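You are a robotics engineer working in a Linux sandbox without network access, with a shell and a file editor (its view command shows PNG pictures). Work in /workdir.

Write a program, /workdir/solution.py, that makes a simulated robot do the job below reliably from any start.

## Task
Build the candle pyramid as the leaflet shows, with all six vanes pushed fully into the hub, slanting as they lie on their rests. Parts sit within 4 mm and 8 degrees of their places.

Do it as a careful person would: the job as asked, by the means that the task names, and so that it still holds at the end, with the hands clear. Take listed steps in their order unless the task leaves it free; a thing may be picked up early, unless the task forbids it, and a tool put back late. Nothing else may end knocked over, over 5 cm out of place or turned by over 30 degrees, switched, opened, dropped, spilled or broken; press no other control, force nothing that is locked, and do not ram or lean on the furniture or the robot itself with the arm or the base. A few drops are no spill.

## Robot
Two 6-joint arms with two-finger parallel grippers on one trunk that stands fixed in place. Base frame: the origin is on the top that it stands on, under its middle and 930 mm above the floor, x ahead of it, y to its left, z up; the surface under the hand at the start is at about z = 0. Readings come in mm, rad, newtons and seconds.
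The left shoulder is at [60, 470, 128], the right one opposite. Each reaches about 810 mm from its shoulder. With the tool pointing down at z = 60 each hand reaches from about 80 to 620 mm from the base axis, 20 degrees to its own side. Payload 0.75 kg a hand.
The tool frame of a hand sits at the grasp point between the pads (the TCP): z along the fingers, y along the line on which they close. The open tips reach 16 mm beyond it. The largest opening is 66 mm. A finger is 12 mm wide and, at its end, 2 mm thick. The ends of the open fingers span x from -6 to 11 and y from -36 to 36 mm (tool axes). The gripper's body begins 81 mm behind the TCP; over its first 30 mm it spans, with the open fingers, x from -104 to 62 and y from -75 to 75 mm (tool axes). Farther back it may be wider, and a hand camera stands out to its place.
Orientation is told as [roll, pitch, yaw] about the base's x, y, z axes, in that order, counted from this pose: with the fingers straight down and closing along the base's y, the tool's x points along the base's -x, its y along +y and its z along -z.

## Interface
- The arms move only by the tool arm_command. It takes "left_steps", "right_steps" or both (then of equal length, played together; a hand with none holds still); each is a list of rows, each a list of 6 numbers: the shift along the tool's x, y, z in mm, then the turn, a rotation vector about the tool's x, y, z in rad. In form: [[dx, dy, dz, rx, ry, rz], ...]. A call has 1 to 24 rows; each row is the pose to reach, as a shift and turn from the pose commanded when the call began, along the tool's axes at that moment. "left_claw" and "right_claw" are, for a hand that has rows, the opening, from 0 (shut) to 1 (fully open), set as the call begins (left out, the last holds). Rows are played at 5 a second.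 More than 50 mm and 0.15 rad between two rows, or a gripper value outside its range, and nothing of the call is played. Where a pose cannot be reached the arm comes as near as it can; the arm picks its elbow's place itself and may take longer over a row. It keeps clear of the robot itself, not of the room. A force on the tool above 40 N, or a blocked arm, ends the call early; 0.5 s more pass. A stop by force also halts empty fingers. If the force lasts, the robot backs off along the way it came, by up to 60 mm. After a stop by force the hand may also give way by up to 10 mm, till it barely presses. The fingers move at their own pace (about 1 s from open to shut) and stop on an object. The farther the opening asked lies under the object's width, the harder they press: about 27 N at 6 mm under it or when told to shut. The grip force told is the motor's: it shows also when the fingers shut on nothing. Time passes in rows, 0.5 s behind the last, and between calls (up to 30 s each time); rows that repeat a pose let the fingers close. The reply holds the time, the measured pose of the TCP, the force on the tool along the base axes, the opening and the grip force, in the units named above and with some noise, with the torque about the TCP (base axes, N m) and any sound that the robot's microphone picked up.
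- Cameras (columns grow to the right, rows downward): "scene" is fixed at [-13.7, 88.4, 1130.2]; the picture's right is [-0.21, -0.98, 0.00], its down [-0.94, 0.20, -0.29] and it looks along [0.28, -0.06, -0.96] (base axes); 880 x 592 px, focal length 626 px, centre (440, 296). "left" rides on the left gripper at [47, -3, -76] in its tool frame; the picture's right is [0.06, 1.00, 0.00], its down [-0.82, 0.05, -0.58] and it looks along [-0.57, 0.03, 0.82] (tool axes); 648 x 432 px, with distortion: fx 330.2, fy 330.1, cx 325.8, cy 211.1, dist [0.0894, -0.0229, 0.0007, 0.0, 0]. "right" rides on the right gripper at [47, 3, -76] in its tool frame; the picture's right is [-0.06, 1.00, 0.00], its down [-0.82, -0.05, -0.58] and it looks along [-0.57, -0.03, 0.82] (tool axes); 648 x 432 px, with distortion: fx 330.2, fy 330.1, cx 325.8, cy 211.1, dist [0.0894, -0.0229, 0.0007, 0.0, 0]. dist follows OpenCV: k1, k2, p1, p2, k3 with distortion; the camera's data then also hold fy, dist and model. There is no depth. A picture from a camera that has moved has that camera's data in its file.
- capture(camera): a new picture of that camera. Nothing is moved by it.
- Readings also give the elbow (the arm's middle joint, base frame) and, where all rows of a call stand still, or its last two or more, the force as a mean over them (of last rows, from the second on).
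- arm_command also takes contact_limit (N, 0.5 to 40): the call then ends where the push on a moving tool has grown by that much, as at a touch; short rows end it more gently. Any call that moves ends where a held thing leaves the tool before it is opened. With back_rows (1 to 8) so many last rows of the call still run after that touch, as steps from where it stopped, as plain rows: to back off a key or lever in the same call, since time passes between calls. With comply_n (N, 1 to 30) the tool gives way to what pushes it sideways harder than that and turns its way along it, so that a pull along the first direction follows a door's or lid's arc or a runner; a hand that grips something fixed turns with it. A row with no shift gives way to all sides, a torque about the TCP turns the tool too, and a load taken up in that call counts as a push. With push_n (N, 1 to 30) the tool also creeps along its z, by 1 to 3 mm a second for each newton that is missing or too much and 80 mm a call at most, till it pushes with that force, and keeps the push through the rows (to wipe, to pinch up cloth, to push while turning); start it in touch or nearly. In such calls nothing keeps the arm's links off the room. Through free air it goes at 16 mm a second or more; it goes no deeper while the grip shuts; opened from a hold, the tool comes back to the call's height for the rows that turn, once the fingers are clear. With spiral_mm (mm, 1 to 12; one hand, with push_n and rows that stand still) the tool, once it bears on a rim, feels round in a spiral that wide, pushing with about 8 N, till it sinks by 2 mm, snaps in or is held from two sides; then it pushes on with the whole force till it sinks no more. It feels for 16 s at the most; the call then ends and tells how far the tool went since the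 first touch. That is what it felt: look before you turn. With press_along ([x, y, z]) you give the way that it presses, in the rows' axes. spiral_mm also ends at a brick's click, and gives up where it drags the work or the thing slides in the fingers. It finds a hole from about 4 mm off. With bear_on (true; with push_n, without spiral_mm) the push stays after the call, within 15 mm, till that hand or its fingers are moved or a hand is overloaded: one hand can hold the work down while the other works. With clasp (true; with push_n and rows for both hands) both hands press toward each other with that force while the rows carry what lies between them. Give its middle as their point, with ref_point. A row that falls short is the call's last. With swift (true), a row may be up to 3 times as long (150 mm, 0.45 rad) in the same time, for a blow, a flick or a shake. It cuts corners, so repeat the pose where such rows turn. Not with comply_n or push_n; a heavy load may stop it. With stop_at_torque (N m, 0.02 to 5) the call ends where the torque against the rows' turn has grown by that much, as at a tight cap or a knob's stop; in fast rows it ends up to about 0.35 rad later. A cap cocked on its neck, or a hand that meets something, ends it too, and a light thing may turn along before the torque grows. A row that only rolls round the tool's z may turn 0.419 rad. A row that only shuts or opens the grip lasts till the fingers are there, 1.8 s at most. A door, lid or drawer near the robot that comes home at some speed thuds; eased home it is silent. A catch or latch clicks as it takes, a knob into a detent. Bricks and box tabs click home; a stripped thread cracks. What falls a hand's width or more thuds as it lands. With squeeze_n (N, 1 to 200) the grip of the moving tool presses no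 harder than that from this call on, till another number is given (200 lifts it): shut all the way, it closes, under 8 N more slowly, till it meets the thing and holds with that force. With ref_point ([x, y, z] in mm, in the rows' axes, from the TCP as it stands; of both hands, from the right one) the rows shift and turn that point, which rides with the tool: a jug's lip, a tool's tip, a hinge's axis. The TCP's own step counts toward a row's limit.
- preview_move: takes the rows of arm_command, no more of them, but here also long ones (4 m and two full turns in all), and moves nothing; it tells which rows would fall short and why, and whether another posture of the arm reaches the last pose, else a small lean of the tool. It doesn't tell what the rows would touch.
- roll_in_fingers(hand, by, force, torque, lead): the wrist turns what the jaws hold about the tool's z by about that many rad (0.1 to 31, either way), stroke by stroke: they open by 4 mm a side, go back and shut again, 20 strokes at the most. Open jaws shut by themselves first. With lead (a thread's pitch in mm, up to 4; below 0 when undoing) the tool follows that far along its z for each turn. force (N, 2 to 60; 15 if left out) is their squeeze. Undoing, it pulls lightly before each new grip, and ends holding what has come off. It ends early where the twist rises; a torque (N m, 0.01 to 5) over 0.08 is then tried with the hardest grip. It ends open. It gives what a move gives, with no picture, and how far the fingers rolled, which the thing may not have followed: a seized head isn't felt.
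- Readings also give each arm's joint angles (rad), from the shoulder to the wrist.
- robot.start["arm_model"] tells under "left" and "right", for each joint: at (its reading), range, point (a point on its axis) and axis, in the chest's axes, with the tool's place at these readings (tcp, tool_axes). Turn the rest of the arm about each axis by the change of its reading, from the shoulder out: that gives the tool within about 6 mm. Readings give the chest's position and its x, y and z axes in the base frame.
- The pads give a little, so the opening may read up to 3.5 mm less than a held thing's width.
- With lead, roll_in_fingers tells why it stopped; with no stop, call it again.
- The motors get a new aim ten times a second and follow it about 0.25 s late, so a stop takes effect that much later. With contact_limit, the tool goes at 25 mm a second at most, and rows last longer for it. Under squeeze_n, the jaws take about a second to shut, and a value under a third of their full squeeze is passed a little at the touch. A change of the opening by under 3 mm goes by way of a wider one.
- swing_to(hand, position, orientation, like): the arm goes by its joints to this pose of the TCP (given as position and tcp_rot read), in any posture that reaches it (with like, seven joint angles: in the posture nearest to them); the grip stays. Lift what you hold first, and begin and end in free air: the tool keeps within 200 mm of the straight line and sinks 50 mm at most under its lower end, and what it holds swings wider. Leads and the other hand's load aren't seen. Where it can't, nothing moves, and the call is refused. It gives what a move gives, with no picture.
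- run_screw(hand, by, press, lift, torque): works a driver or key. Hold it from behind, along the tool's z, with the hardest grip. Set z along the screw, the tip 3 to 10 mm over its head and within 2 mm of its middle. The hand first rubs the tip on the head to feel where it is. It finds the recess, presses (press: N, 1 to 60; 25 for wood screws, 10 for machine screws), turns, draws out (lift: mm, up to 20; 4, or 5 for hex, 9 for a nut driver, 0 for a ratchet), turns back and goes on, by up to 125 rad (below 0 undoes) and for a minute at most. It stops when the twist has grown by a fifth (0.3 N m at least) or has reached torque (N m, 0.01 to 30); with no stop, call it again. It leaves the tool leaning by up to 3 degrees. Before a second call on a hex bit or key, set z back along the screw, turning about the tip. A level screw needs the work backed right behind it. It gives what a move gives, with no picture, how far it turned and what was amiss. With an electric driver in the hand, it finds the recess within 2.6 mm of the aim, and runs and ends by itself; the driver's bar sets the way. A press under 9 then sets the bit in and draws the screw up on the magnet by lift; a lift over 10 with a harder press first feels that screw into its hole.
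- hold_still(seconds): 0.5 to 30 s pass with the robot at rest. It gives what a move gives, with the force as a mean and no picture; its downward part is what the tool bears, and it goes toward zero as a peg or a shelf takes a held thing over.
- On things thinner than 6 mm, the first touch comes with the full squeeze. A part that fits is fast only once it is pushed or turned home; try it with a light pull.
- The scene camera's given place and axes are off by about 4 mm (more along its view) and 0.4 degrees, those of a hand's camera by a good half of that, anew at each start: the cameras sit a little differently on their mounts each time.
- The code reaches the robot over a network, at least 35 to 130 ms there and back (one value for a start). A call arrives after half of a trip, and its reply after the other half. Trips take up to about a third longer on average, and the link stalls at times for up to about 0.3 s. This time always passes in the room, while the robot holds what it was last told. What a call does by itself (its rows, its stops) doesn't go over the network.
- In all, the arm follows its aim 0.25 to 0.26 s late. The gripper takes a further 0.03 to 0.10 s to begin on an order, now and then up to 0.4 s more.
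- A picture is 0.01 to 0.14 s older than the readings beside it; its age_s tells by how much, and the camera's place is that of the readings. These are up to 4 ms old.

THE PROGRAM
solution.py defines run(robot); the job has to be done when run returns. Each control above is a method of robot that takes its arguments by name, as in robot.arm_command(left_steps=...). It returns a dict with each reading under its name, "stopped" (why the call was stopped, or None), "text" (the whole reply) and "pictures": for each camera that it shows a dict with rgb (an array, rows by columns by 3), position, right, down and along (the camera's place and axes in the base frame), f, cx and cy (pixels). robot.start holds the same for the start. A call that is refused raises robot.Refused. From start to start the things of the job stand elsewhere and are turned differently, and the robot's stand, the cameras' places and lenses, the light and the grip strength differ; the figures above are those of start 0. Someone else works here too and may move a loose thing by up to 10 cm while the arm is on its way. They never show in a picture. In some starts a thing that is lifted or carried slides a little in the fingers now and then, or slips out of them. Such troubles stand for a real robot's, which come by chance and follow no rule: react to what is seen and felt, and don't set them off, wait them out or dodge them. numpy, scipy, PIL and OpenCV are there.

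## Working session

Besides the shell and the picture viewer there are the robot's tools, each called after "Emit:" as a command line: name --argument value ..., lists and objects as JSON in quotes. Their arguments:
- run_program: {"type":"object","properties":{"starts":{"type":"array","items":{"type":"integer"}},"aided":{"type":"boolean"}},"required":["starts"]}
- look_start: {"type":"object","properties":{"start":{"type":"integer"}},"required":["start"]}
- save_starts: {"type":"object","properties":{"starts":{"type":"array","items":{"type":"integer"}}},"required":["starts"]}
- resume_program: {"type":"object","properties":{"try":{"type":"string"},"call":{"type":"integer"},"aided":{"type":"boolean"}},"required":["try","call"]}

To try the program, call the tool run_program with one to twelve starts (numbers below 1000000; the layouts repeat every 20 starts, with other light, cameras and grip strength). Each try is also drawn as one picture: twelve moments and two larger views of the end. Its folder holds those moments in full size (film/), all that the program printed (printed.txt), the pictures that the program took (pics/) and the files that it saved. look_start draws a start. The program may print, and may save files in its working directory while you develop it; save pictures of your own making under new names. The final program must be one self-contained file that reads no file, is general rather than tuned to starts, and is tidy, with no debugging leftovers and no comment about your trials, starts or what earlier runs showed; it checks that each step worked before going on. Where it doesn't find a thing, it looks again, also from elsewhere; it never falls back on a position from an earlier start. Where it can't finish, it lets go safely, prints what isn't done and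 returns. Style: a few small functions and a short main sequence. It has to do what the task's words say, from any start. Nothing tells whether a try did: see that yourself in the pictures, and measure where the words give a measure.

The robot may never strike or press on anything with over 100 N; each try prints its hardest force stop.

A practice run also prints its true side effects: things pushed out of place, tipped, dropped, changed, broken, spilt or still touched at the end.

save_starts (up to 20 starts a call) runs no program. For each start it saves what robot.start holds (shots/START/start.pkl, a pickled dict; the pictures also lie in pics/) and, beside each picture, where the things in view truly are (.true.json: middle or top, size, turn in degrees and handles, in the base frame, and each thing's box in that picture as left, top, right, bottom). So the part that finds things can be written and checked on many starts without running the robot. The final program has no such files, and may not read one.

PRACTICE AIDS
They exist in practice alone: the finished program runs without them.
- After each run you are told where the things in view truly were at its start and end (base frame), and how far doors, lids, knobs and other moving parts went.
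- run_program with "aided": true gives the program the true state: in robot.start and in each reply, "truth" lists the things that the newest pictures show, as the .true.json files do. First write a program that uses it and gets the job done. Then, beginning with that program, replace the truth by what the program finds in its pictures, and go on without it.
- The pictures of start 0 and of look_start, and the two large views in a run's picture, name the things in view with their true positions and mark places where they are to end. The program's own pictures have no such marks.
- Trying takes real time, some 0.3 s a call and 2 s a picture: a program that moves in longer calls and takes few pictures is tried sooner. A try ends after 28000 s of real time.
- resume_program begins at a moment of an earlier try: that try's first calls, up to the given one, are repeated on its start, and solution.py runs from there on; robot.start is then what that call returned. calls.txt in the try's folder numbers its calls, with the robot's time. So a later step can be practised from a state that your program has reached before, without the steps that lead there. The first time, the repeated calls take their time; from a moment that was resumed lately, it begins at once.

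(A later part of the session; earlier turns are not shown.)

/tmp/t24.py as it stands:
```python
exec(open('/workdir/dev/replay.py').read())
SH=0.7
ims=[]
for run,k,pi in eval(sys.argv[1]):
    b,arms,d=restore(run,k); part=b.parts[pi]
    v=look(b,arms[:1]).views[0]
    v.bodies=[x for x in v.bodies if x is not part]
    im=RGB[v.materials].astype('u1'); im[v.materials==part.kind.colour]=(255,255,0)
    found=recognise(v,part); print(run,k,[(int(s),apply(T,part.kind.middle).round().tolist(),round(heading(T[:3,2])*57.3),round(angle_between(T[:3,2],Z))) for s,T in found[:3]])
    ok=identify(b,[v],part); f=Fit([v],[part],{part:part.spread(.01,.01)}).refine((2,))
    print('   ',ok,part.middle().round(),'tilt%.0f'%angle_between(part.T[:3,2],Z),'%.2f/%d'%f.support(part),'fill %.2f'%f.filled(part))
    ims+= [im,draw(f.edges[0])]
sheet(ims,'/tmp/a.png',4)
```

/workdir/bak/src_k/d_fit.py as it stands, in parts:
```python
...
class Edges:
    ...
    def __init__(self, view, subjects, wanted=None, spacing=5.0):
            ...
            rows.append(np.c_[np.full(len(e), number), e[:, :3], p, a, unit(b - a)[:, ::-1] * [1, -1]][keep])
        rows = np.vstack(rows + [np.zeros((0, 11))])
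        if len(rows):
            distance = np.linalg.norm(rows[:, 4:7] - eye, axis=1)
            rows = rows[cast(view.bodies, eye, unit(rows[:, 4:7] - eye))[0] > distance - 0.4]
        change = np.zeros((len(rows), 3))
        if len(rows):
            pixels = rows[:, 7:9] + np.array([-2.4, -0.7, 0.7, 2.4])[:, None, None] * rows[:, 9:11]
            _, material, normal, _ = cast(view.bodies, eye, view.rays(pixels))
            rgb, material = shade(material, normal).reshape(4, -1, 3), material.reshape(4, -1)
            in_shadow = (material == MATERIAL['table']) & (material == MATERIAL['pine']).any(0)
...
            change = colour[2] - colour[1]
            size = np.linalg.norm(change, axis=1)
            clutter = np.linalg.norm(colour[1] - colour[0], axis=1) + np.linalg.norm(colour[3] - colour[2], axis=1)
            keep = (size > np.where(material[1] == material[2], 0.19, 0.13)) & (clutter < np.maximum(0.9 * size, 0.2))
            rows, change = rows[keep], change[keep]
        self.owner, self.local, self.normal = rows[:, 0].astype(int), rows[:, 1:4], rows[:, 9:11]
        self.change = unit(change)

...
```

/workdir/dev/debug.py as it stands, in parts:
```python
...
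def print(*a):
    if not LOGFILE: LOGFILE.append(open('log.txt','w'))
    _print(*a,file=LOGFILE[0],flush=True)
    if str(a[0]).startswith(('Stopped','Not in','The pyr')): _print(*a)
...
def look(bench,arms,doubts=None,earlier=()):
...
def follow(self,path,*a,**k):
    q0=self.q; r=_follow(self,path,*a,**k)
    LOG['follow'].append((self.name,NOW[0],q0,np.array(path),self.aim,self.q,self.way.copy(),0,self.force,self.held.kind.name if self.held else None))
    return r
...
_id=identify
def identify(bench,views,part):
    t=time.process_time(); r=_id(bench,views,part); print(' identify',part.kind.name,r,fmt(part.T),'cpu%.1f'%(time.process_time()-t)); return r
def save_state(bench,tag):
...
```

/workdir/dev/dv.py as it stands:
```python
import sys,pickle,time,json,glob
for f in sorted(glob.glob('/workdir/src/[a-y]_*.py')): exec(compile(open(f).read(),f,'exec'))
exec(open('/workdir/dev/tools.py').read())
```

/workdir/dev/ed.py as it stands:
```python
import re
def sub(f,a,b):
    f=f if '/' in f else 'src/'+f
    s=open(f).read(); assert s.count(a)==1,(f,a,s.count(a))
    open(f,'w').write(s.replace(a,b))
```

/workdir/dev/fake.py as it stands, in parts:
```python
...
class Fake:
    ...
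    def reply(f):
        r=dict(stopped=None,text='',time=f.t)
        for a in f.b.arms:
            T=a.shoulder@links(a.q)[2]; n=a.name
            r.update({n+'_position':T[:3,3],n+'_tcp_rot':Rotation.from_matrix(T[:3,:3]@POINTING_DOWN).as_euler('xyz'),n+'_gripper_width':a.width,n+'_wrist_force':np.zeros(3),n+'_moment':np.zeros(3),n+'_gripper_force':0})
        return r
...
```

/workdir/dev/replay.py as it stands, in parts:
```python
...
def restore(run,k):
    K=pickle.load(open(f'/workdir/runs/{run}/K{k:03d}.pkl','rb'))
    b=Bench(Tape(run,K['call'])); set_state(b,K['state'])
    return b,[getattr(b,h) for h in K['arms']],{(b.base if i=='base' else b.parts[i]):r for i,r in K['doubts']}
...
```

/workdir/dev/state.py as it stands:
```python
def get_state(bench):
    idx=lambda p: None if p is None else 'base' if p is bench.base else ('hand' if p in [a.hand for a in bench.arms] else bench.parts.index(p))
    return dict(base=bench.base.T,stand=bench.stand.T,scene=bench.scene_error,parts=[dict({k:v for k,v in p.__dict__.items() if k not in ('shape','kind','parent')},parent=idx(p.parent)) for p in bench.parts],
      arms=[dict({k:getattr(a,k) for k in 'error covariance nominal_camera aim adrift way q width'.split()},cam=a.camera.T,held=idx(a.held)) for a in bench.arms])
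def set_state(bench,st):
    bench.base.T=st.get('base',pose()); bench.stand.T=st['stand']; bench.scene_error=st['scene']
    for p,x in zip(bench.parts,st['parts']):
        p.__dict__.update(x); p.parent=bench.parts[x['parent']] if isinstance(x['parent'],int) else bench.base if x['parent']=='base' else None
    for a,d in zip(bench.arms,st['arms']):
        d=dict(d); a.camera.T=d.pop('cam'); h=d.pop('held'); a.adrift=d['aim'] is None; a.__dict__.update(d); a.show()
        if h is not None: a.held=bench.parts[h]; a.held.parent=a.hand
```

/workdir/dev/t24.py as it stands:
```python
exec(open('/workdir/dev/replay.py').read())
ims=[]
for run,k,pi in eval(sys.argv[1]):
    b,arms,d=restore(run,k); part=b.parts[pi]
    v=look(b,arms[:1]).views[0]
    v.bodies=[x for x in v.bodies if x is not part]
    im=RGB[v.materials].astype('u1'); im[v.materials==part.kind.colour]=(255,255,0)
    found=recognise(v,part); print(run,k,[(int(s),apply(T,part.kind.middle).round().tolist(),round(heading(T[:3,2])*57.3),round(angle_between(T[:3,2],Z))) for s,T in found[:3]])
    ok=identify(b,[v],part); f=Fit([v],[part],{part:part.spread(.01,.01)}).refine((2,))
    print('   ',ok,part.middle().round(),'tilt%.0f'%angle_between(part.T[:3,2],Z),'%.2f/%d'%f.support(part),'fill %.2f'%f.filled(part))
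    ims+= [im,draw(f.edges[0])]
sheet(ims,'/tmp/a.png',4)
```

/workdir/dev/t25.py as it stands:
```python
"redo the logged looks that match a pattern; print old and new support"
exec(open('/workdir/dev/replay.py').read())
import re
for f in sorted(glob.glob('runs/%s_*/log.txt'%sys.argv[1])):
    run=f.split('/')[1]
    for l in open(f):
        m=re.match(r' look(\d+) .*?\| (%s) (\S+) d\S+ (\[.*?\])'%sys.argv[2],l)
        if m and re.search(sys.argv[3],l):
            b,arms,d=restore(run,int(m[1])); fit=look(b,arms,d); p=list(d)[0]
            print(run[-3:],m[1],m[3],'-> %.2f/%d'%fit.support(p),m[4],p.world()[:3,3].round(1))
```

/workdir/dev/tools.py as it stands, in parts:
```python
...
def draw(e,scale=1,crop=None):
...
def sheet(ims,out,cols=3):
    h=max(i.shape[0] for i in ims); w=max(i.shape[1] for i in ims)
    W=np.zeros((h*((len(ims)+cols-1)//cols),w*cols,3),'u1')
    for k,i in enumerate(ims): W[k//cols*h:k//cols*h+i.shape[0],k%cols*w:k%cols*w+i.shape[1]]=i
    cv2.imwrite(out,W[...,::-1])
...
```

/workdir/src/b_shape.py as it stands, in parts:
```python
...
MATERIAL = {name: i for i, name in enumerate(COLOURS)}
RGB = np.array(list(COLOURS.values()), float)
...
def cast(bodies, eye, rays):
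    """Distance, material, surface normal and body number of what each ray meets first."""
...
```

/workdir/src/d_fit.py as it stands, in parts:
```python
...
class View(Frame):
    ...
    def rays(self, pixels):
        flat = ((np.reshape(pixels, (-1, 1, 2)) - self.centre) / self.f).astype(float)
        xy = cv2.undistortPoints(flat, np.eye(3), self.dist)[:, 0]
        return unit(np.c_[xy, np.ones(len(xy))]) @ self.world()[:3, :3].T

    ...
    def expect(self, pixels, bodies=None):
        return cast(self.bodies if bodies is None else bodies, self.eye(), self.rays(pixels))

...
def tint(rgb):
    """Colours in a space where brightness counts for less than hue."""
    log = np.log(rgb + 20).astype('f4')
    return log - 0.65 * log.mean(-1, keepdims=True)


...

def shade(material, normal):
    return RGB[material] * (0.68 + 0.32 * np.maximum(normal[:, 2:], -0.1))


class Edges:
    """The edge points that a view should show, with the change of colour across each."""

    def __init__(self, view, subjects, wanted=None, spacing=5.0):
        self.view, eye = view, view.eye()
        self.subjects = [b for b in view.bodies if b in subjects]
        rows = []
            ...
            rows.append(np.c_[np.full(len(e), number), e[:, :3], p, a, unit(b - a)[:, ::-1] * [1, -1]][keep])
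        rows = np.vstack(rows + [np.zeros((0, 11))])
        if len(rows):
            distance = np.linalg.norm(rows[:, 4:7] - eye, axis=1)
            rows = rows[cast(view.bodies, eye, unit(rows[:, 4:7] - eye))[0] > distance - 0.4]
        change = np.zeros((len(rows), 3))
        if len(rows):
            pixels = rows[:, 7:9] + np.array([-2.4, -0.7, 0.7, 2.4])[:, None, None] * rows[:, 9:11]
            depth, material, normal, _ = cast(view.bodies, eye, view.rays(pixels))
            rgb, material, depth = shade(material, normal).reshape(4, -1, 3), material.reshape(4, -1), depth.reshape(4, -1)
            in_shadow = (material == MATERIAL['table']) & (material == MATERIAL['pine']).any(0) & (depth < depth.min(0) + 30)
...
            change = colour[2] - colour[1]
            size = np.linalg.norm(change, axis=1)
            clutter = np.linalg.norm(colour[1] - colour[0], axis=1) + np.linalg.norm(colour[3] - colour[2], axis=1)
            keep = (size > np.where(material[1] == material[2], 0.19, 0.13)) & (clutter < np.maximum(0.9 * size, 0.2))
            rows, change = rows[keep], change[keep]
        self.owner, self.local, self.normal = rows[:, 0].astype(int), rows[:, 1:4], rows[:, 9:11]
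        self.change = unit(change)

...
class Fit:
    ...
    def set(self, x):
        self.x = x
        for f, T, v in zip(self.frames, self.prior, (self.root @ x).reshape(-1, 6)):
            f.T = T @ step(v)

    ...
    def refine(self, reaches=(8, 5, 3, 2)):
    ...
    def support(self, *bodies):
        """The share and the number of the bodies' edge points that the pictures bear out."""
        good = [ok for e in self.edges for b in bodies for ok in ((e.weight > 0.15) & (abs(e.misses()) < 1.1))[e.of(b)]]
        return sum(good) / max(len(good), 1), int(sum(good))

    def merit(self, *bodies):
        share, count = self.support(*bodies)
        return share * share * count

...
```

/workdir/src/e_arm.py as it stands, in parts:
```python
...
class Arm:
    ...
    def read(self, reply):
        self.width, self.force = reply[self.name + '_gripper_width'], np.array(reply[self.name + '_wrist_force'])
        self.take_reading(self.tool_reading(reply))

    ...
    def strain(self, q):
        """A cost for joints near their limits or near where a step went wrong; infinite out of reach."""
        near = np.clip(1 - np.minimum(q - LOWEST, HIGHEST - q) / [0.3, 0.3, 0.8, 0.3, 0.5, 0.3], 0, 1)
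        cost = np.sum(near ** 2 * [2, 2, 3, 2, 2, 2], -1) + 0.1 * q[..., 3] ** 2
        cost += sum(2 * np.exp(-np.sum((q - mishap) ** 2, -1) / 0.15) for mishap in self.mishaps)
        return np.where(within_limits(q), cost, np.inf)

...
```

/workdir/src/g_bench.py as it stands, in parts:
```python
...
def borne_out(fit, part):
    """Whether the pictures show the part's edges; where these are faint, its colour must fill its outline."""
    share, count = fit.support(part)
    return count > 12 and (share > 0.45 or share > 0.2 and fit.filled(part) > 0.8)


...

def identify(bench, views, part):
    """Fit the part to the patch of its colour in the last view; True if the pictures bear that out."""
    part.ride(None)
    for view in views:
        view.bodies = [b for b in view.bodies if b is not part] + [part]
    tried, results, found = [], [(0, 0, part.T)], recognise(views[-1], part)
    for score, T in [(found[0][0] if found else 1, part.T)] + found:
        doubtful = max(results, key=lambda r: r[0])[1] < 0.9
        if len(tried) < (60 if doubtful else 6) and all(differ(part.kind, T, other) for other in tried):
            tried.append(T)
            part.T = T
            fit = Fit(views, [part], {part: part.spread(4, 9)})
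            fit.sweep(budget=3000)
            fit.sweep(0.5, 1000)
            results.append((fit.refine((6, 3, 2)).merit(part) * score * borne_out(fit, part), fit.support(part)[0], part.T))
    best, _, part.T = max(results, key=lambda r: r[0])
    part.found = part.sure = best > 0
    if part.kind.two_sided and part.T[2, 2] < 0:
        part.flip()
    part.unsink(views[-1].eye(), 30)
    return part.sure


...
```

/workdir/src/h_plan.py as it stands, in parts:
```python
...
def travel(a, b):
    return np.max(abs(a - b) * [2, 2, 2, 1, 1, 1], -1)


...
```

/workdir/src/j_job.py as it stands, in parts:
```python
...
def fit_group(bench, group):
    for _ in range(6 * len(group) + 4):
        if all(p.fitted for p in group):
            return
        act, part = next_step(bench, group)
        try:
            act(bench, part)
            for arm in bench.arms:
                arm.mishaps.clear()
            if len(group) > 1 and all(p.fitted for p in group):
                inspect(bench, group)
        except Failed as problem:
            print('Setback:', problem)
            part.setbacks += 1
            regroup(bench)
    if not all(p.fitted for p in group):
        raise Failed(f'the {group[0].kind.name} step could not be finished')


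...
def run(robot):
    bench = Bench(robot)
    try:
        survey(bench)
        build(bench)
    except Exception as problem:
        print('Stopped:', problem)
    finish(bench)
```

View /tmp/b.png

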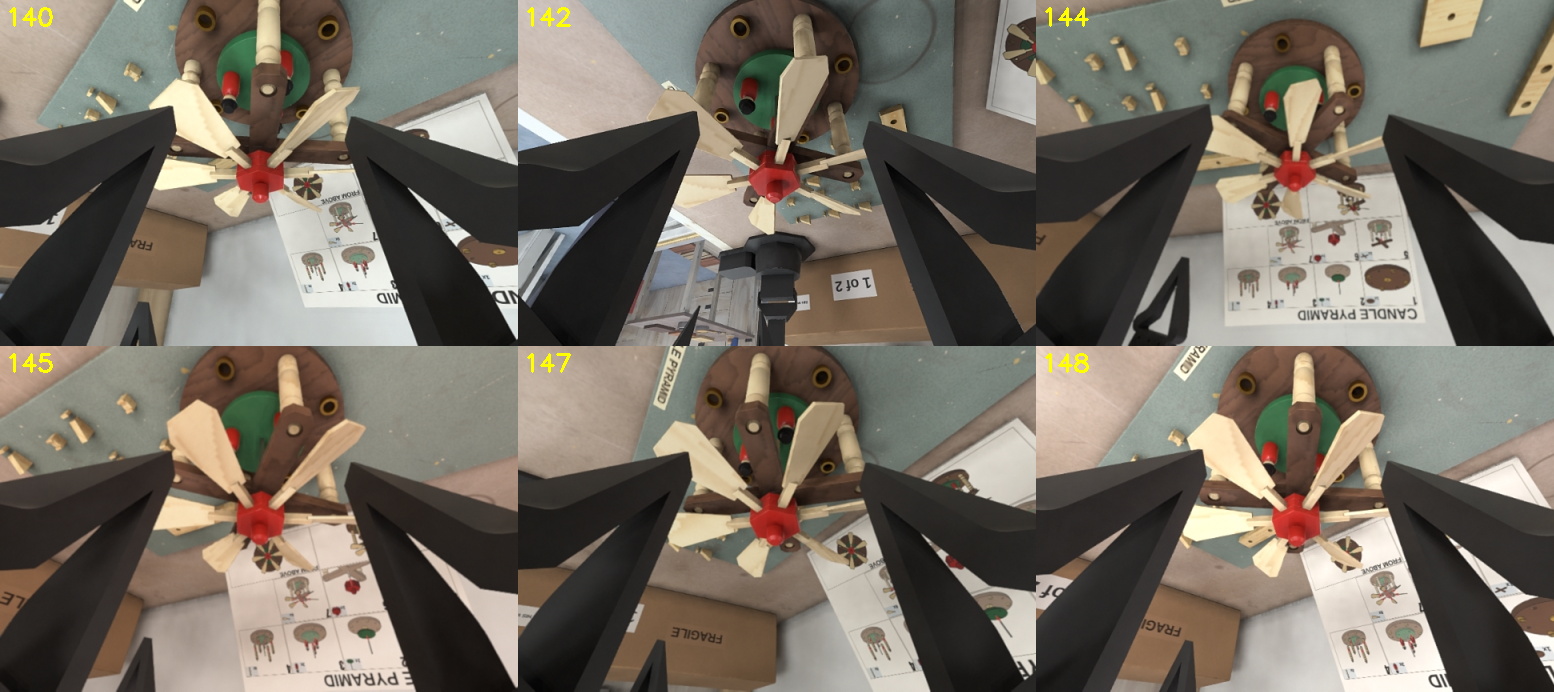

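```bash
cd /workdir; export OMP_NUM_THREADS=1; cat > /tmp/t.py <<'E'
exec(open('/workdir/dev/replay.py').read())
ims=[]
for run,k in (('026_start143',59),('026_start143',61),('026_start140',45)):
    b,arms,d=restore(run,k); fit=look(b,arms,d); ims.append(draw(fit.edges[0]))
sheet(ims,'/tmp/a.png',3)
E
python3 /tmp/t.py; python3 - <<'E'
import cv2,numpy as np,glob,re
ims=[]
for s in (140,142,144,145,147,148):
    L=open(f'/workdir/runs/026_start{s}/log.txt').read().split('\n')
    i=next(i for i,l in enumerate(L) if 'before hub' in l)
    k=[int(m[1]) for l in L[:i] for m in [re.match(r' look(\d+)',l)] if m][-1]
    im=cv2.imread(f'/workdir/runs/026_start{s}/L{k:03d}.jpg'); im=cv2.resize(im,None,fx=.6,fy=.6,interpolation=cv2.INTER_AREA); cv2.putText(im,str(s),(5,25),0,.8,(0,255,255),2); ims.append(im)
cv2.imwrite('/tmp/b.png',np.vstack([np.hstack(ims[i:i+2]) for i in (0,2,4)]))
E
```

```text
(no output)
```

View /tmp/a.png

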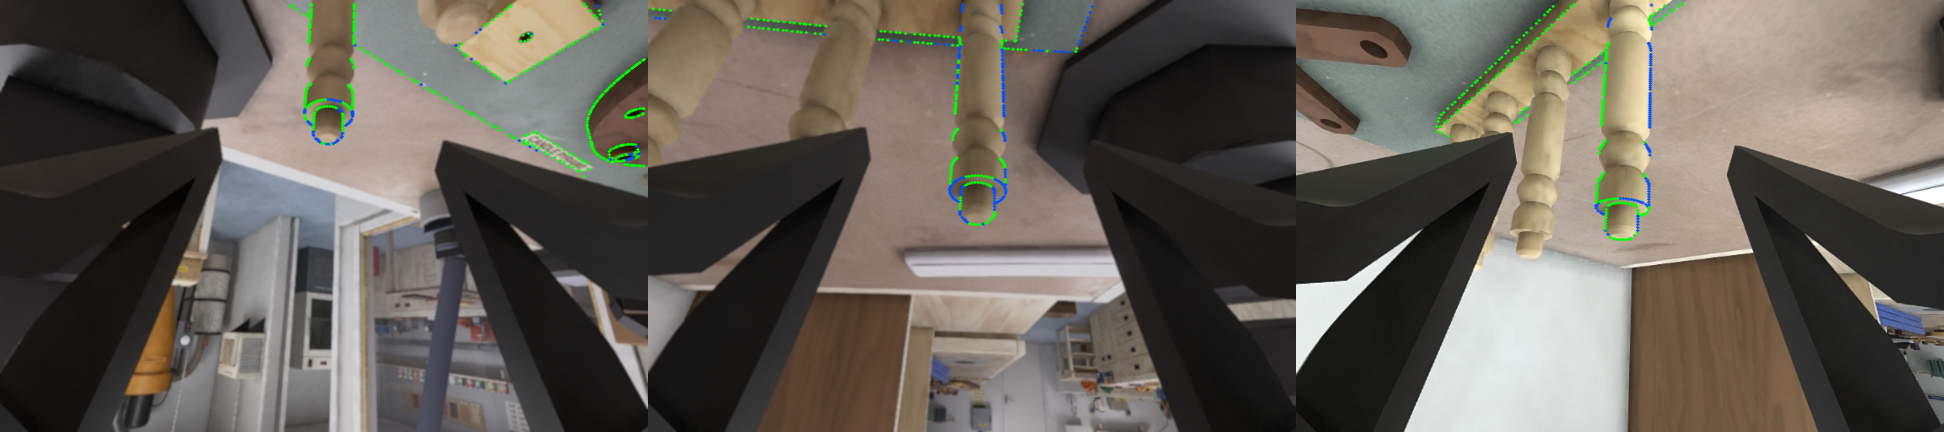

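View /workdir/runs/026_start144/film.png

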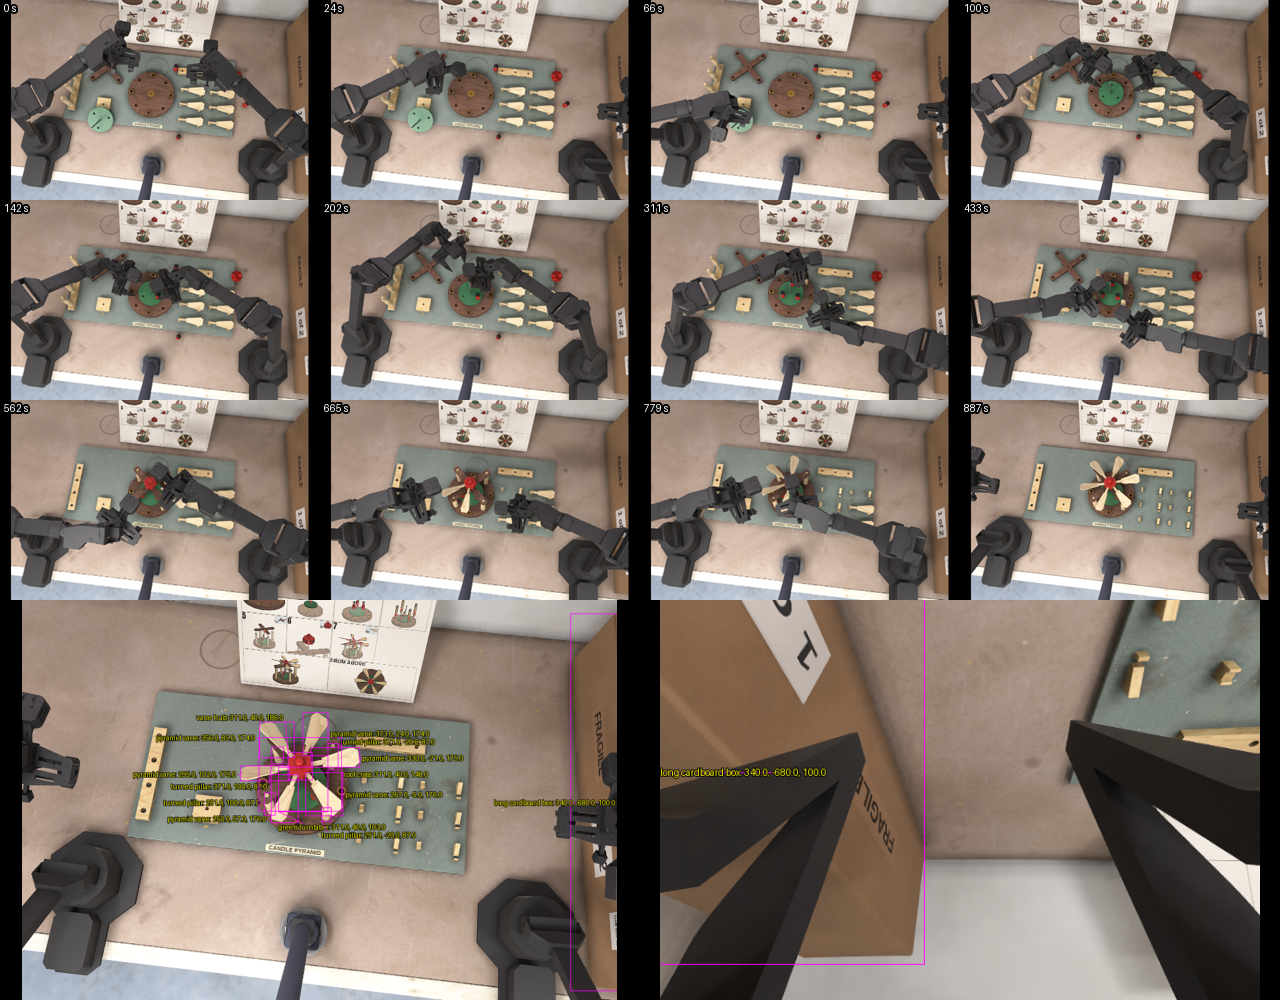

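```bash
cd /workdir; export OMP_NUM_THREADS=1; cp src/d_fit.py /tmp/d_fit_depth.py; python3 - <<'E'
exec(open('dev/ed.py').read())
sub('d_fit.py',"""            depth, material, normal, _ = cast(view.bodies, eye, view.rays(pixels))
            rgb, material, depth = shade(material, normal).reshape(4, -1, 3), material.reshape(4, -1), depth.reshape(4, -1)
            in_shadow = (material == MATERIAL['table']) & (material == MATERIAL['pine']).any(0) & (depth < depth.min(0) + 30)
            colour = tint(np.where(in_shadow[..., None], 0.8 * rgb, rgb))
            change = colour[2] - colour[1]
""","""            _, material, normal, _ = cast(view.bodies, eye, view.rays(pixels))
            colour, material = tint(shade(material, normal)).reshape(4, -1, 3), material.reshape(4, -1)
            change = colour[2] - colour[1]
            by_hue = np.isin(material[1:3], [MATERIAL['pine'], MATERIAL['table']]).all(0) & (material[1] != material[2])
            change[by_hue] = 1.5 * (change - change.mean(1, keepdims=True))[by_hue]
""")
E
python3 dev/t24.py "[('023_start123',k,7) for k in (67,69,71,94,96,98,100,102)]" | grep -v start; python3 dev/t25.py 026 pillar '\[ ?-(9|8)\d\.\d* +34\d'
```

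```text
    False [ 111. -500.   10.] tilt90 0.12/24 fill 0.94
    True [  10. -489.   24.] tilt76 0.27/57 fill 0.93
    False [  11. -488.   24.] tilt77 0.09/18 fill 0.80
    False [  10. -503.   24.] tilt75 0.02/4 fill 0.49
    True [  11. -501.   12.] tilt90 0.23/44 fill 0.96
    False [   8. -492.   27.] tilt74 0.04/7 fill 0.82
    False [   7. -491.   28.] tilt80 0.00/0 fill 0.20
    False [  12. -510.   27.] tilt71 0.01/1 fill 0.23
140 45 0.65/88 -> 0.60/162 [-90.2 345.   15.5] [-90.1 345.1  15.5]
141 47 0.47/74 -> 0.83/185 [-91.8 343.8  14.7] [-90.8 344.4  14.6]
142 51 0.71/133 -> 0.94/204 [-90.8 344.4  15.3] [-90.5 344.4  15.3]
143 59 0.43/70 -> 0.84/184 [-91.3 343.6  13.9] [-91.  343.8  14.1]
143 61 0.60/199 -> 0.46/127 [-90.1 345.2  15.3] [-89.8 344.5  15.6]
144 50 0.64/124 -> 0.91/195 [-91.3 344.2  14.9] [-91.2 344.3  14.9]
145 44 0.50/80 -> 0.94/207 [-91.7 343.5  14.6] [-90.7 344.1  14.1]
146 49 0.61/99 -> 0.93/205 [-92.  342.7  14.6] [-90.7 343.6  14.3]
147 47 0.61/82 -> 0.55/147 [-90.4 344.9  15.5] [-90.3 345.   15.3]
148 50 0.66/124 -> 0.92/191 [-91.5 344.1  15. ] [-90.8 344.3  15. ]
149 43 0.73/113 -> 0.82/173 [-90.4 345.2  15.5] [-90.3 345.7  15.1]
150 52 0.44/65 -> 0.94/203 [-91.3 343.9  13.9] [-90.8 344.   14.2]
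150 54 0.75/223 -> 0.51/113 [-90.1 345.2  15.4] [-90.5 344.6  15.5]
151 45 0.68/134 -> 0.95/208 [-90.6 344.3  15.1] [-90.4 344.4  15.2]
```

View /tmp/b.png

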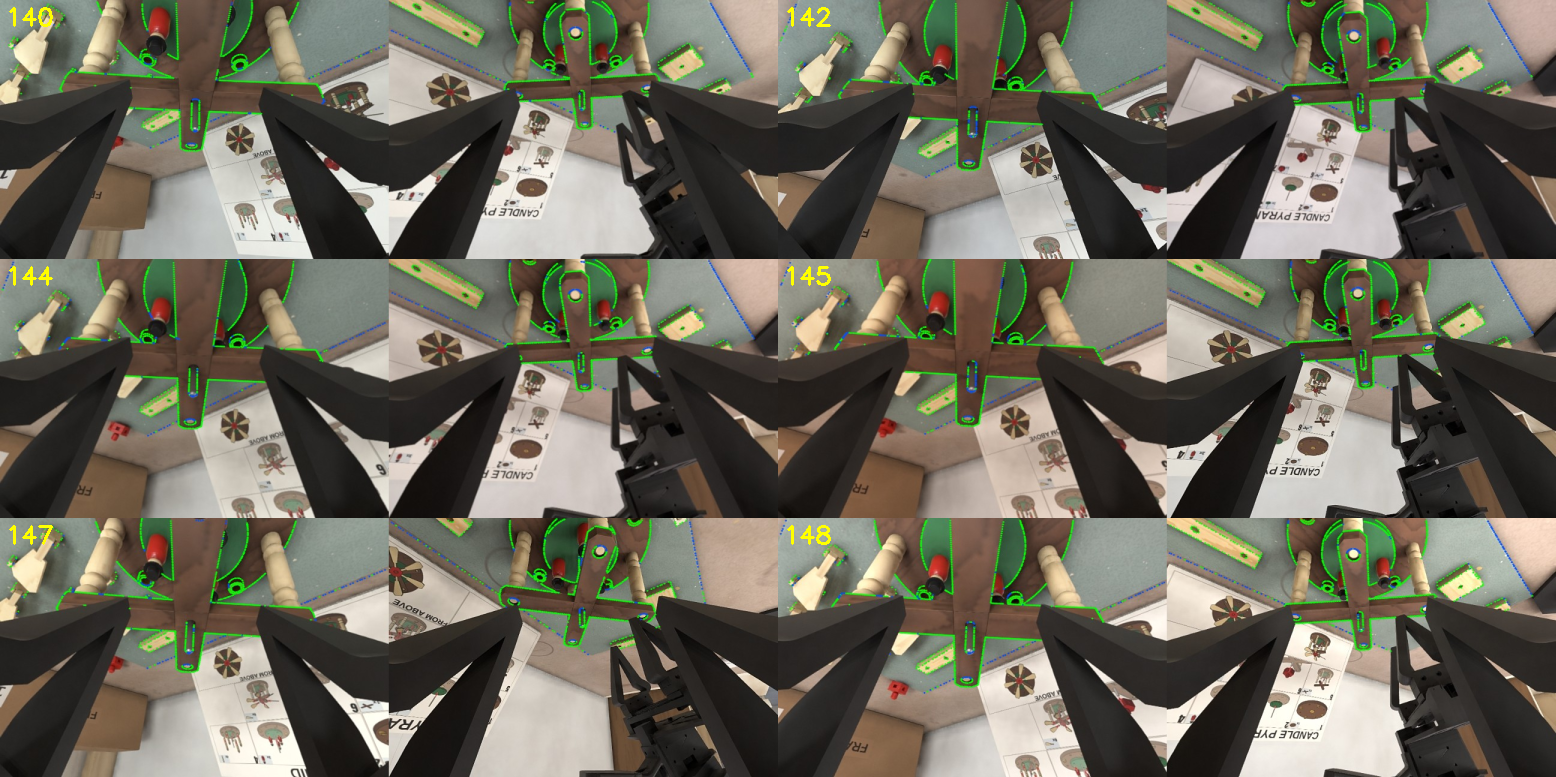

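```bash
cd /workdir; cp /tmp/d_fit_depth.py src/d_fit.py; cat src/a_geom.py | head -40; sed -n 66,197p src/b_shape.py
```

```text
import collections
import contextlib
import functools
import itertools

import cv2
import numpy as np
from scipy.sparse.csgraph import dijkstra
from scipy.spatial import ConvexHull
from scipy.spatial.transform import Rotation

rad, deg = np.radians, np.degrees
X, Y, Z = np.eye(3)


class Failed(Exception):
    """A step did not work; the message says what was seen or felt."""


# ---------------------------------------------------------------- poses (4 x 4, mm)

def unit(v):
    return v / np.maximum(np.linalg.norm(v, axis=-1, keepdims=True), 1e-12)


def norm(v):
    return float(np.linalg.norm(v))


def wrap(angle, period=2 * np.pi):
    return (angle + period / 2) % period - period / 2


def pose(p=(0, 0, 0), R=None):
    T = np.eye(4)
    T[:3, 3] = p
    if R is not None:
        T[:3, :3] = R
    return T

            if z1 - z0 > 0.5:
                self.line(low[i - 1], low[i])
                self.line(low[i], high[i])
        return self.block(material, np.vstack([low, high]))

    def box(self, material, xs, ys, zs, T=np.eye(4), edges=True):
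        outline = [(xs[0], ys[0]), (xs[1], ys[0]), (xs[1], ys[1]), (xs[0], ys[1])]
        return self.prism(material, outline, *zs, T, edges)

    def outline(self, eye):
        """Edge points, with those where the turned pieces are seen to end from this eye."""
        c = self.cones[self.cones[:, 10] > 0]
        foot, axis, height, r0, r1 = c[:, :3], c[:, 3:6], c[:, 6], c[:, 7], c[:, 8]
        rise = np.sum((eye - foot) * axis, 1)
        out = eye - foot - rise[:, None] * axis
        cos = (r0 + (r1 - r0) / height * rise) / np.maximum(np.linalg.norm(out, axis=1), 1e-6)
        counts = np.where(abs(cos) < 0.98, np.maximum(height / EDGE_STEP, 1), 0).astype(int)
        i = np.repeat(np.arange(len(c)), counts)
        s = ((np.arange(len(i)) - (np.cumsum(counts) - counts)[i] + 0.5) / counts[i])[:, None]
        parts = [self.edges]
        for side in (-1, 1):
            way = cos[i, None] * unit(out[i]) + side * np.sqrt(1 - cos[i, None] ** 2) * np.cross(axis[i], unit(out[i]))
            run = axis[i] * height[i, None] + way * (r1 - r0)[i, None]
            parts.append(np.c_[foot[i] + way * r0[i, None] + s * run, unit(run)])
        return np.vstack(parts)

    def skin(self):
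        """Points spread over the shape's edges and flanks."""
        flanks = [self.outline(1e4 * eye)[len(self.edges):, :3] for eye in (X, Y)]
        return np.vstack([self.corners, np.vstack([self.edges[:, :3], *flanks])[::5]])

    def bounds(self):
        return self.skin.min(0) - 2, self.skin.max(0) + 2

    def gap(self, points, limit):
        """How far the nearest of the points lies outside the shape, up to the limit."""
        points = points[np.all((points > self.bounds[0] - limit) & (points < self.bounds[1] + limit), 1)]
        if len(points) and len(self.cones):
            c, d = self.cones, points[:, None] - self.cones[:, :3]
            h = np.einsum('nck,ck->nc', d, c[:, 3:6])
            radius = c[:, 7] + (c[:, 8] - c[:, 7]) * np.clip(h / c[:, 6], 0, 1)
            out, past = np.sqrt(abs(np.sum(d * d, 2) - h * h)) - radius, abs(h - c[:, 6] / 2) - c[:, 6] / 2
            limit = min(limit, np.where(np.minimum(out, past) > 0, np.hypot(out, past), np.maximum(out, past)).min())
        if len(points) and len(self.planes):
            near = np.linalg.norm(self.balls[:, :3] - points.mean(0), axis=1) - self.balls[:, 3]
            planes = self.planes[near < limit + norm(np.ptp(points, axis=0))]
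            limit = min(limit, (planes[..., :3] @ points.T + planes[..., 3:]).max(1).min(initial=limit))
        return limit


class Frame:
    """A pose, perhaps riding on another one, and the shape that it carries."""

    def __init__(self, T, shape=None, parent=None):
        self.T, self.shape, self.parent = T, shape, parent

    def world(self):
        return self.T if self.parent is None else self.parent.world() @ self.T

    def chain(self):
        return [self] + (self.parent.chain() if self.parent else [])


def clearance(these, those, limit=25.0):
    """The least gap between two groups of bodies, up to the limit."""
    placed = [[(b.shape, b.world()) for b in group] for group in (these, those)]
    balls = [np.array([[*apply(T, sum(s.bounds) / 2), norm(s.bounds[1] - s.bounds[0]) / 2] for s, T in group])
             for group in placed]
    apart = np.linalg.norm(balls[0][:, None, :3] - balls[1][:, :3], axis=2) - balls[0][:, 3:] - balls[1][:, 3]
    for i, j in zip(*np.nonzero(apart < limit)):
        (a, A), (b, B) = placed[0][i], placed[1][j]
        D = inv(B) @ A
        limit = a.gap(apply(inv(D), b.skin), b.gap(apply(D, a.skin), limit))
        if limit <= 0:
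            break
    return limit


def pairs_near(rays, centres, radii):
    """The rays from the origin that pass through each ball."""
    along = rays.astype('f4') @ centres.T.astype('f4')
    need = np.sum(centres ** 2, 1) - radii ** 2 - 1
    return np.nonzero(along > np.where(need > 0, np.sqrt(abs(need)), -1e9).astype('f4'))


def hit_cones(rays, cones):
    i, j = pairs_near(rays, cones[:, :3] + cones[:, 3:6] * cones[:, 6:7] / 2,
                      np.hypot(cones[:, 6] / 2, cones[:, 7:9].max(1)))
    d, c = rays[i], cones[j]
    o, axis, height, r0, r1 = -c[:, :3], c[:, 3:6], c[:, 6], c[:, 7], c[:, 8]
    oz, dz, k = np.sum(o * axis, 1), np.sum(d * axis, 1) + 1e-12, (r1 - r0) / height
    o, d = o - oz[:, None] * axis, d - dz[:, None] * axis
    a, b = np.sum(d * d, 1) - (k * dz) ** 2 + 1e-12, np.sum(o * d, 1) - (r0 + k * oz) * k * dz
    disc = b * b - a * (np.sum(o * o, 1) - (r0 + k * oz) ** 2)
    side = (-b - np.sqrt(abs(disc))) / a
    side[(disc < 0) | (abs(oz + side * dz - height / 2) > height / 2) | (side < 0)] = np.inf
    cap = (np.where(dz < 0, height, 0) - oz) / dz
    cap[(np.linalg.norm(o + cap[:, None] * d, axis=1) > np.where(dz < 0, r1, r0)) | (cap < 0)] = np.inf
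    t = np.minimum(side, cap)
    flank = unit(unit(o + np.minimum(t, 1e5)[:, None] * d) - k[:, None] * axis)
    return i, j, t, np.where((cap < side)[:, None], -np.sign(dz)[:, None] * axis, flank)


def hit_blocks(rays, planes, balls):
    i, j = pairs_near(rays, balls[:, :3], balls[:, 3])
    slope = np.einsum('nfk,nk->nf', planes[j, :, :3], rays[i]) + 1e-12
    t = -planes[j, :, 3] / slope
    enter = np.where(slope < 0, t, -np.inf)
    face, near = enter.argmax(1), enter.max(1)
    near[(near > np.where(slope > 0, t, np.inf).min(1)) | (near < 0)] = np.inf
    return i, j, near, planes[j, face, :3]


def cast(bodies, eye, rays):
    """Distance, material, surface normal and body number of what each ray meets first."""
    cones, planes, balls = [], [], []
    for number, body in enumerate(bodies):
        T, s = shifted(body.world(), -eye), body.shape
        c, b = s.cones, s.balls
        cones.append(np.c_[apply(T, c[:, :3]), c[:, 3:6] @ T[:3, :3].T, c[:, 6:10], np.full(len(c), number)])
        planes.append(s.planes @ inv(T))
        balls.append(np.c_[apply(T, b[:, :3]), b[:, 3:], np.full(len(b), number)])
    cones, planes, balls = np.vstack(cones), np.vstack(planes), np.vstack(balls)
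    depth, normal = np.full(len(rays), 1e5), np.tile(Z, (len(rays), 1))
    labels = np.tile([MATERIAL['unknown'], -1], (len(rays), 1))
    for (i, j, t, n), solids in ((hit_cones(rays, cones), cones), (hit_blocks(rays, planes, balls), balls)):
        np.minimum.at(depth, i, t)
        first = t <= depth[i]
        normal[i[first]], labels[i[first]] = n[first], solids[j[first], -2:]
    return depth, labels[:, 0], normal, labels[:, 1]
```

```bash
cd /workdir; grep -B6 -A3 -m1 'out of reach' runs/026_start150/log.txt | cut -c1-260;  W=300 dev/ev.sh 026_start147 | tail -9; W=300 dev/ev.sh 026_start146 | tail -5; cat dev/brief.sh | head
```

```text
 identify singer True [-166.4 -367.6    7. ] tilt76.4 yaw-178.8 cpu2.5
 judged singer False short -32.2 aside 411.8 turned 76.5
 grasp singer right [-166.4 -367.6    7. ] tilt76.4 yaw-178.8 az-87 lean45 dn cost 10.8 cpu4.1
 staging 18 cpu18.8
 grasp singer right [-166.4 -367.6    7. ] tilt76.4 yaw-178.8 az178 lean29 dn cost 16.5 cpu7.0
 look28 c107 t210 r 1.9mm 0.15d marks 0.62/106 base 0.00 | singer 0.79/256 d2.8,14.6 [-166.3 -366.1    9.4] tilt89.2 yaw-142.6 cpu0.3
  ! call 110 arm_command None ["right hand out of reach, approached as far as the arm can: row 2 (row 2: the arm would meet the robot's body; short by 6.0 mm and 0.0 rad)"]
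Setback: the right arm was stopped: a pose was out of reach
== state before singer 3 call 116 t221
 look29 c119 t221 l 2.7mm 0.31d r 2.0mm 0.17d marks 0.90/735 base 0.94 cpu0.3
van13 c512 t819: raz90/lean20/dn g6.9 > 11.6 7.7 7.2 5.9 5.6 T0.7 T1.4 T1.1 F3.3
pre13 c550 t866: T0.7 T1.3 T1.0 F3.2 g0.1 T0.7 T1.4 T1.0 T0.2
rot13 c563 t884: T0.2 T0.2 T0.7 T0.2 g0.0 T0.0 T0.1 T0.8 T0.3 <swing left 2>
van14 c576 t906: raz90/lean20/dn g7.1 > 9.1 0.6 T0.9 T1.8 T1.1 T0.7 T0.5
rot14 c603 t942: T0.7 T1.1 T0.3 T0.5 T0.4 g0.2 T0.9 T1.4 T0.1 T0.3 T1.1 <swing left 1>
van15 c616 t965: raz90/lean20/dn g6.9 > 9.0 0.5 T0.8 T1.6 T1.3 T0.3 T1.3 T0.5 T0.4 F2.4 T0.5 T0.8 T1.2 T0.2
rot15 c647 t1005: T0.6 F1.5 T0.2 T-0.6 F2.4 T0.3 g0.2 T0.8 F2.4 T0.2 T-0.0 T0.9 T1.1 <swing left 0>
rot10 c660 t1028: T0.6 F1.5 T1.1 T-0.2 T-0.1 T0.8 g0.0 T1.3 F1.5 T1.8 T-0.9 T0.3 T0.5 <swing left 1>
pre11 c673 t1051: T1.2 F1.4 T0.9 T-0.9 T0.9 T1.4 g0.0 T1.2 T0.1 T0.8 T0.2 T0.7 T1.4 T1.3 T0.2 T0.9 T0.3 T0.3 T1.0 <The pyramid is built.>
rot13 c549 t764: T0.5 T1.2 T0.4 T-0.1 g0.0 T0.4 T1.2 T-0.1 T0.1 <swing left 2>
van14 c562 t786: raz90/lean20/dn g6.8 > 10.7 3.2 0.1 T0.9 T1.1 T0.3 T0.6 T0.0
rot14 c592 t823: T0.9 T1.2 T0.3 T1.2 T-0.2 g0.0 T1.1 T1.2 T0.3 T0.3 T0.5 <swing left 1>
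van15 c605 t844: raz90/lean20/dn g7.0 > 11.2 7.1 0.1 T0.9 T1.5 T0.3 T0.1 T0.6 T0.1 T0.7 F3.1 T0.6 T0.3 T0.4 T0.2
rot15 c639 t887: T0.7 T0.7 T0.3 T1.0 T0.0 T-0.1 g0.0 T0.8 T1.3 T0.7 T1.0 T-0.1 T0.5 <swing left 1> T0.5 T1.0 T1.0 T0.5 T0.7 T0.3 <The pyramid is built.>
#!/bin/sh
# brief.sh RUN from to : compact log
sed -e 's/ cpu[0-9.]*//' -e 's/  */ /g' -e 's/\[ /[/g' -e 's/ \]/]/g' -e 's/ [lr] [0-9.]*mm [0-9.]*d//g' /workdir/runs/$1/printed.txt | grep -v -e 'close in' | sed -n "$2,$3p" | cut -c1-190
```

```bash
cd /workdir; cat src/*.py > /tmp/clean.py; python3 - <<'E'
import ast,re,collections
src=open('/tmp/clean.py').read(); t=ast.parse(src)
defs=[]
for n in ast.walk(t):
    if isinstance(n,(ast.FunctionDef,ast.ClassDef)): defs.append(n.name)
for n in t.body:
    if isinstance(n,ast.Assign):
        for x in ast.walk(n.targets[0]):
            if isinstance(x,ast.Name): defs.append(x.id)
words=collections.Counter(re.findall(r'\w+',src))
print('unused',[d for d in defs if words[d]<2])
attrs=set(re.findall(r'self\.(\w+)',src)); print('attrs once',[a for a in attrs if words[a]<2])
for n in ast.walk(t):
    if isinstance(n,ast.FunctionDef):
        names=collections.Counter(x.id for x in ast.walk(n) if isinstance(x,ast.Name) and isinstance(x.ctx,ast.Load))
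        un=[a.arg for a in n.args.args if not names[a.arg] and a.arg!='self']+[x.id for x in ast.walk(n) if isinstance(x,ast.Name) and isinstance(x.ctx,ast.Store) and not names[x.id] and x.id!='_']
        if un: print(n.name,'unused',un)
        if n.end_lineno-n.lineno>27: print('long',n.name,n.end_lineno-n.lineno)
L=src.split('\n'); print(len(L),'lines; >120:',sum(len(l)>120 for l in L),'max',max(map(len,L)))
for i,l in enumerate(L):
    if len(l)>122: print(i+1,len(l),l.strip()[:150])
print([l.strip() for l in L if '#' in l and '-----' not in l])
print([l.strip() for l in L if 'print(' in l])
E
sed -n 40,89p src/a_geom.py; grep -n "^import\|^from" /tmp/clean.py
```

```text
unused []
attrs once ['force']
identify unused ['bench']
long route 28
long fit_part 30
long __init__ 30
2258 lines; >120: 10 max 127
557 123 rgb, material, depth = shade(material, normal).reshape(4, -1, 3), material.reshape(4, -1), depth.reshape(4, -1)
558 125 in_shadow = (material == MATERIAL['table']) & (material == MATERIAL['pine']).any(0) & (depth < depth.min(0) + 30)
1330 124 results.append((fit.refine((6, 3, 2)).merit(part) * score * borne_out(fit, part), fit.support(part)[0], part.T))
1472 125 costs = arm.strain(q) + ((options[:, 1] - dip) / 25) ** 2 + 2.5 * (options[:, 2] / distance - 1) + 0.2 * travel(q, arm.q)
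2247 127 print('Not in place: ' + ', '.join(f'{n} x {name}' for name, n in missing.items()) if missing else 'The pyramid is built.')
['self.cones = np.zeros((0, 11))      # foot, axis, height, two radii, material, outlined', 'self.balls = np.zeros((0, 5))       # ball round each block, material', 'self.edges = np.zeros((0, 6))       # point, direction', "self.error = np.zeros(18)           # of the shoulder's pose, the joints' zeros and the tool's pose", "PAD = np.array([2.7, 0, 9])       # the middle of the fingers' hold, in the tool's axes", 'self.last_place, self.blanks = None, []         # where it last truly was, and where it was sought in vain', 'AWKWARD = 5.0       # a grasp that costs more than this is worth a change of grip', '(30, 260, 300, 75, 50))           # x, y, distance, dip and azimuth of views of the left half', 'HOME = 1.0          # a part counts as home when it is seen to be no more than this short of its seat', 'stroke = 5.0        # how far the first stroke goes in', 'bite = 3.0          # how far the tip has to be in before it is worth pushing again', 'patience = 4        # how often a part that sticks is pushed again', 'relief = 0.0        # how far a tip that is barely in is lifted off the rim that it bears on']
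["print('Setback:', problem)", "print('While clearing the hands:', problem)", "print('Not in place: ' + ', '.join(f'{n} x {name}' for name, n in missing.items()) if missing else 'The pyramid is built.')", "print('Stopped:', problem)"]


def rot(v):
    return cv2.Rodrigues(np.asarray(v, float))[0]


def turn(v):
    return pose(R=rot(v))


def inv(T):
    return pose(-T[:3, :3].T @ T[:3, 3], T[:3, :3].T)


def apply(T, points):
    return np.asarray(points, float) @ T[:3, :3].T + T[:3, 3]


def step(v):
    """The pose for a shift and a rotation vector."""
    return pose(v[:3], rot(v[3:]))


def offset(A, B):
    """Shift and rotation vector that lead from A to B, along A's axes."""
    D = inv(A) @ B
    return np.r_[D[:3, 3], Rotation.from_matrix(D[:3, :3]).as_rotvec()]


def shifted(T, v):
    return pose(T[:3, 3] + v, T[:3, :3])


def rot_between(a, b):
    axis = np.cross(a, b)
    if norm(axis) < 1e-9 and a @ b < 0:
        return rot(np.pi * unit(np.cross(a, [0.6, 0.8, 0.01])))
    return rot(unit(axis) * np.arctan2(norm(axis), a @ b))


def angle_between(a, b):
    return deg(np.arctan2(norm(np.cross(a, b)), a @ b))


def heading(v):
    return np.arctan2(v[1], v[0])


def level(angle):
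    return np.array([np.cos(angle), np.sin(angle), 0.0])
1:import collections
2:import contextlib
3:import functools
4:import itertools
6:import cv2
7:import numpy as np
8:from scipy.sparse.csgraph import dijkstra
9:from scipy.spatial import ConvexHull
10:from scipy.spatial.transform import Rotation
```

```bash
cd /workdir; export OMP_NUM_THREADS=1; python3 - <<'E'
exec(open('dev/ed.py').read())
s=open('src/a_geom.py').read()
open('src/a_geom.py','w').write('''"""Builds the candle pyramid: turntable, singers, pillars, roof cross, hub and vanes, in that order.

Shapes of the kit are fitted to the cameras' pictures. That tells where the parts are, where the hands truly are and
how a part sits in the fingers. One hand puts a part in while the other watches, and a step that is not seen to have
worked is tried again from where things then stand. All poses are in the axes of the mat, which is found first.
"""
'''+s)
sub('e_arm.py',"        self.width, self.force = reply[self.name + '_gripper_width'], np.array(reply[self.name + '_wrist_force'])","        self.width = reply[self.name + '_gripper_width']")
sub('d_fit.py',"""            depth, material, normal, _ = cast(view.bodies, eye, view.rays(pixels))
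            rgb, material, depth = shade(material, normal).reshape(4, -1, 3), material.reshape(4, -1), depth.reshape(4, -1)
            in_shadow = (material == MATERIAL['table']) & (material == MATERIAL['pine']).any(0) & (depth < depth.min(0) + 30)
            colour = tint(np.where(in_shadow[..., None], 0.8 * rgb, rgb))
""","""            colour, material = colours_across(view, pixels)
""")
sub('d_fit.py','''def shade(material, normal):
    return RGB[material] * (0.68 + 0.32 * np.maximum(normal[:, 2:], -0.1))
''','''def shade(material, normal):
    return RGB[material] * (0.68 + 0.32 * np.maximum(normal[..., 2:], -0.1))


def colours_across(view, pixels):
    """The tints and materials expected at pixels that run across edges; pine lying on the table shades it."""
    depth, material, normal = (a.reshape(*pixels.shape[:2], *a.shape[1:]) for a in view.expect(pixels)[:3])
    shaded = (material == MATERIAL['table']) & (material == MATERIAL['pine']).any(0) & (depth < depth.min(0) + 30)
    return tint(shade(material, normal) * np.where(shaded, 0.8, 1)[..., None]), material
''')
sub('g_bench.py',"def identify(bench, views, part):","def identify(views, part):")
sub('i_hands.py',"identify(bench, views, part)","identify(views, part)")
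sub('g_bench.py',"""            results.append((fit.refine((6, 3, 2)).merit(part) * score * borne_out(fit, part), fit.support(part)[0], part.T))""","""            fit.refine((6, 3, 2))
            results.append((fit.merit(part) * score * borne_out(fit, part), fit.support(part)[0], part.T))""")
sub('h_plan.py',"""    costs = arm.strain(q) + ((options[:, 1] - dip) / 25) ** 2 + 2.5 * (options[:, 2] / distance - 1) + 0.2 * travel(q, arm.q)
""","""    costs = ((options[:, 1] - dip) / 25) ** 2 + 2.5 * (options[:, 2] / distance - 1)
    costs += arm.strain(q) + 0.2 * travel(q, arm.q)
""")
sub('j_job.py',"""        except Failed as problem:
            print('While clearing the hands:', problem)
    missing = collections.Counter(p.kind.name for p in bench.parts if not p.fitted)
    print('Not in place: ' + ', '.join(f'{n} x {name}' for name, n in missing.items()) if missing else 'The pyramid is built.')""","""        except Exception as problem:
            print('While clearing the hands:', problem)
    left_over = collections.Counter(p.kind.name for p in bench.parts if not p.fitted)
    listed = ', '.join(f'{count} x {name}' for name, count in left_over.items())
    print(f'Not in place: {listed}' if listed else 'The pyramid is built.')""")
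sub('j_job.py',"""        except Failed as problem:
            print('Setback:', problem)""","""        except (Failed, ValueError) as problem:
            print('Setback:', problem)""")
E
sed -i 's/self.way.copy(),0,self.force,/self.way.copy(),0,None,/; s/^def identify(bench,views,part):/def identify(views,part):/; s/_id(bench,views,part)/_id(views,part)/' dev/debug.py; sed -i 's/identify(b,/identify(/g' dev/t*.py
cat src/*.py | awk 'length>120{print NR": "length": "$0}'; python3 dev/t24.py "[('023_start123',k,7) for k in (67,69)]" | grep -v start
```

```text
972: 121: def axis_grasps(width, holds, leans=(15, 25, 35, 45, 50, 55, 60, 65, 75, 90, 105, 120, 132), azimuths=range(0, 360, 15)):
1054: 121:     count, labels, _, middles = cv2.connectedComponentsWithStats(cv2.morphologyEx(mask, cv2.MORPH_OPEN, np.ones((2, 2))))
1125: 121:         return [self.lamp, self.shoulders, self.room, self.stand, *self.landmarks()] + [p for p in self.parts if p.found]
1287: 122:             fit = Fit(seen.views, [part], {part: np.kron(np.eye(2), T[:3, :3].T) @ spread([7, 0, 7], [0, 3.5, 0], pivot)})
1903: 122:         """See how far the part is short of its seat, and off its hole, while it presses on a holder that may give way."""
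    True [ 111. -497.   11.] tilt89 0.96/104 fill 1.00
    True [  10. -497.   10.] tilt90 0.83/83 fill 0.96
```

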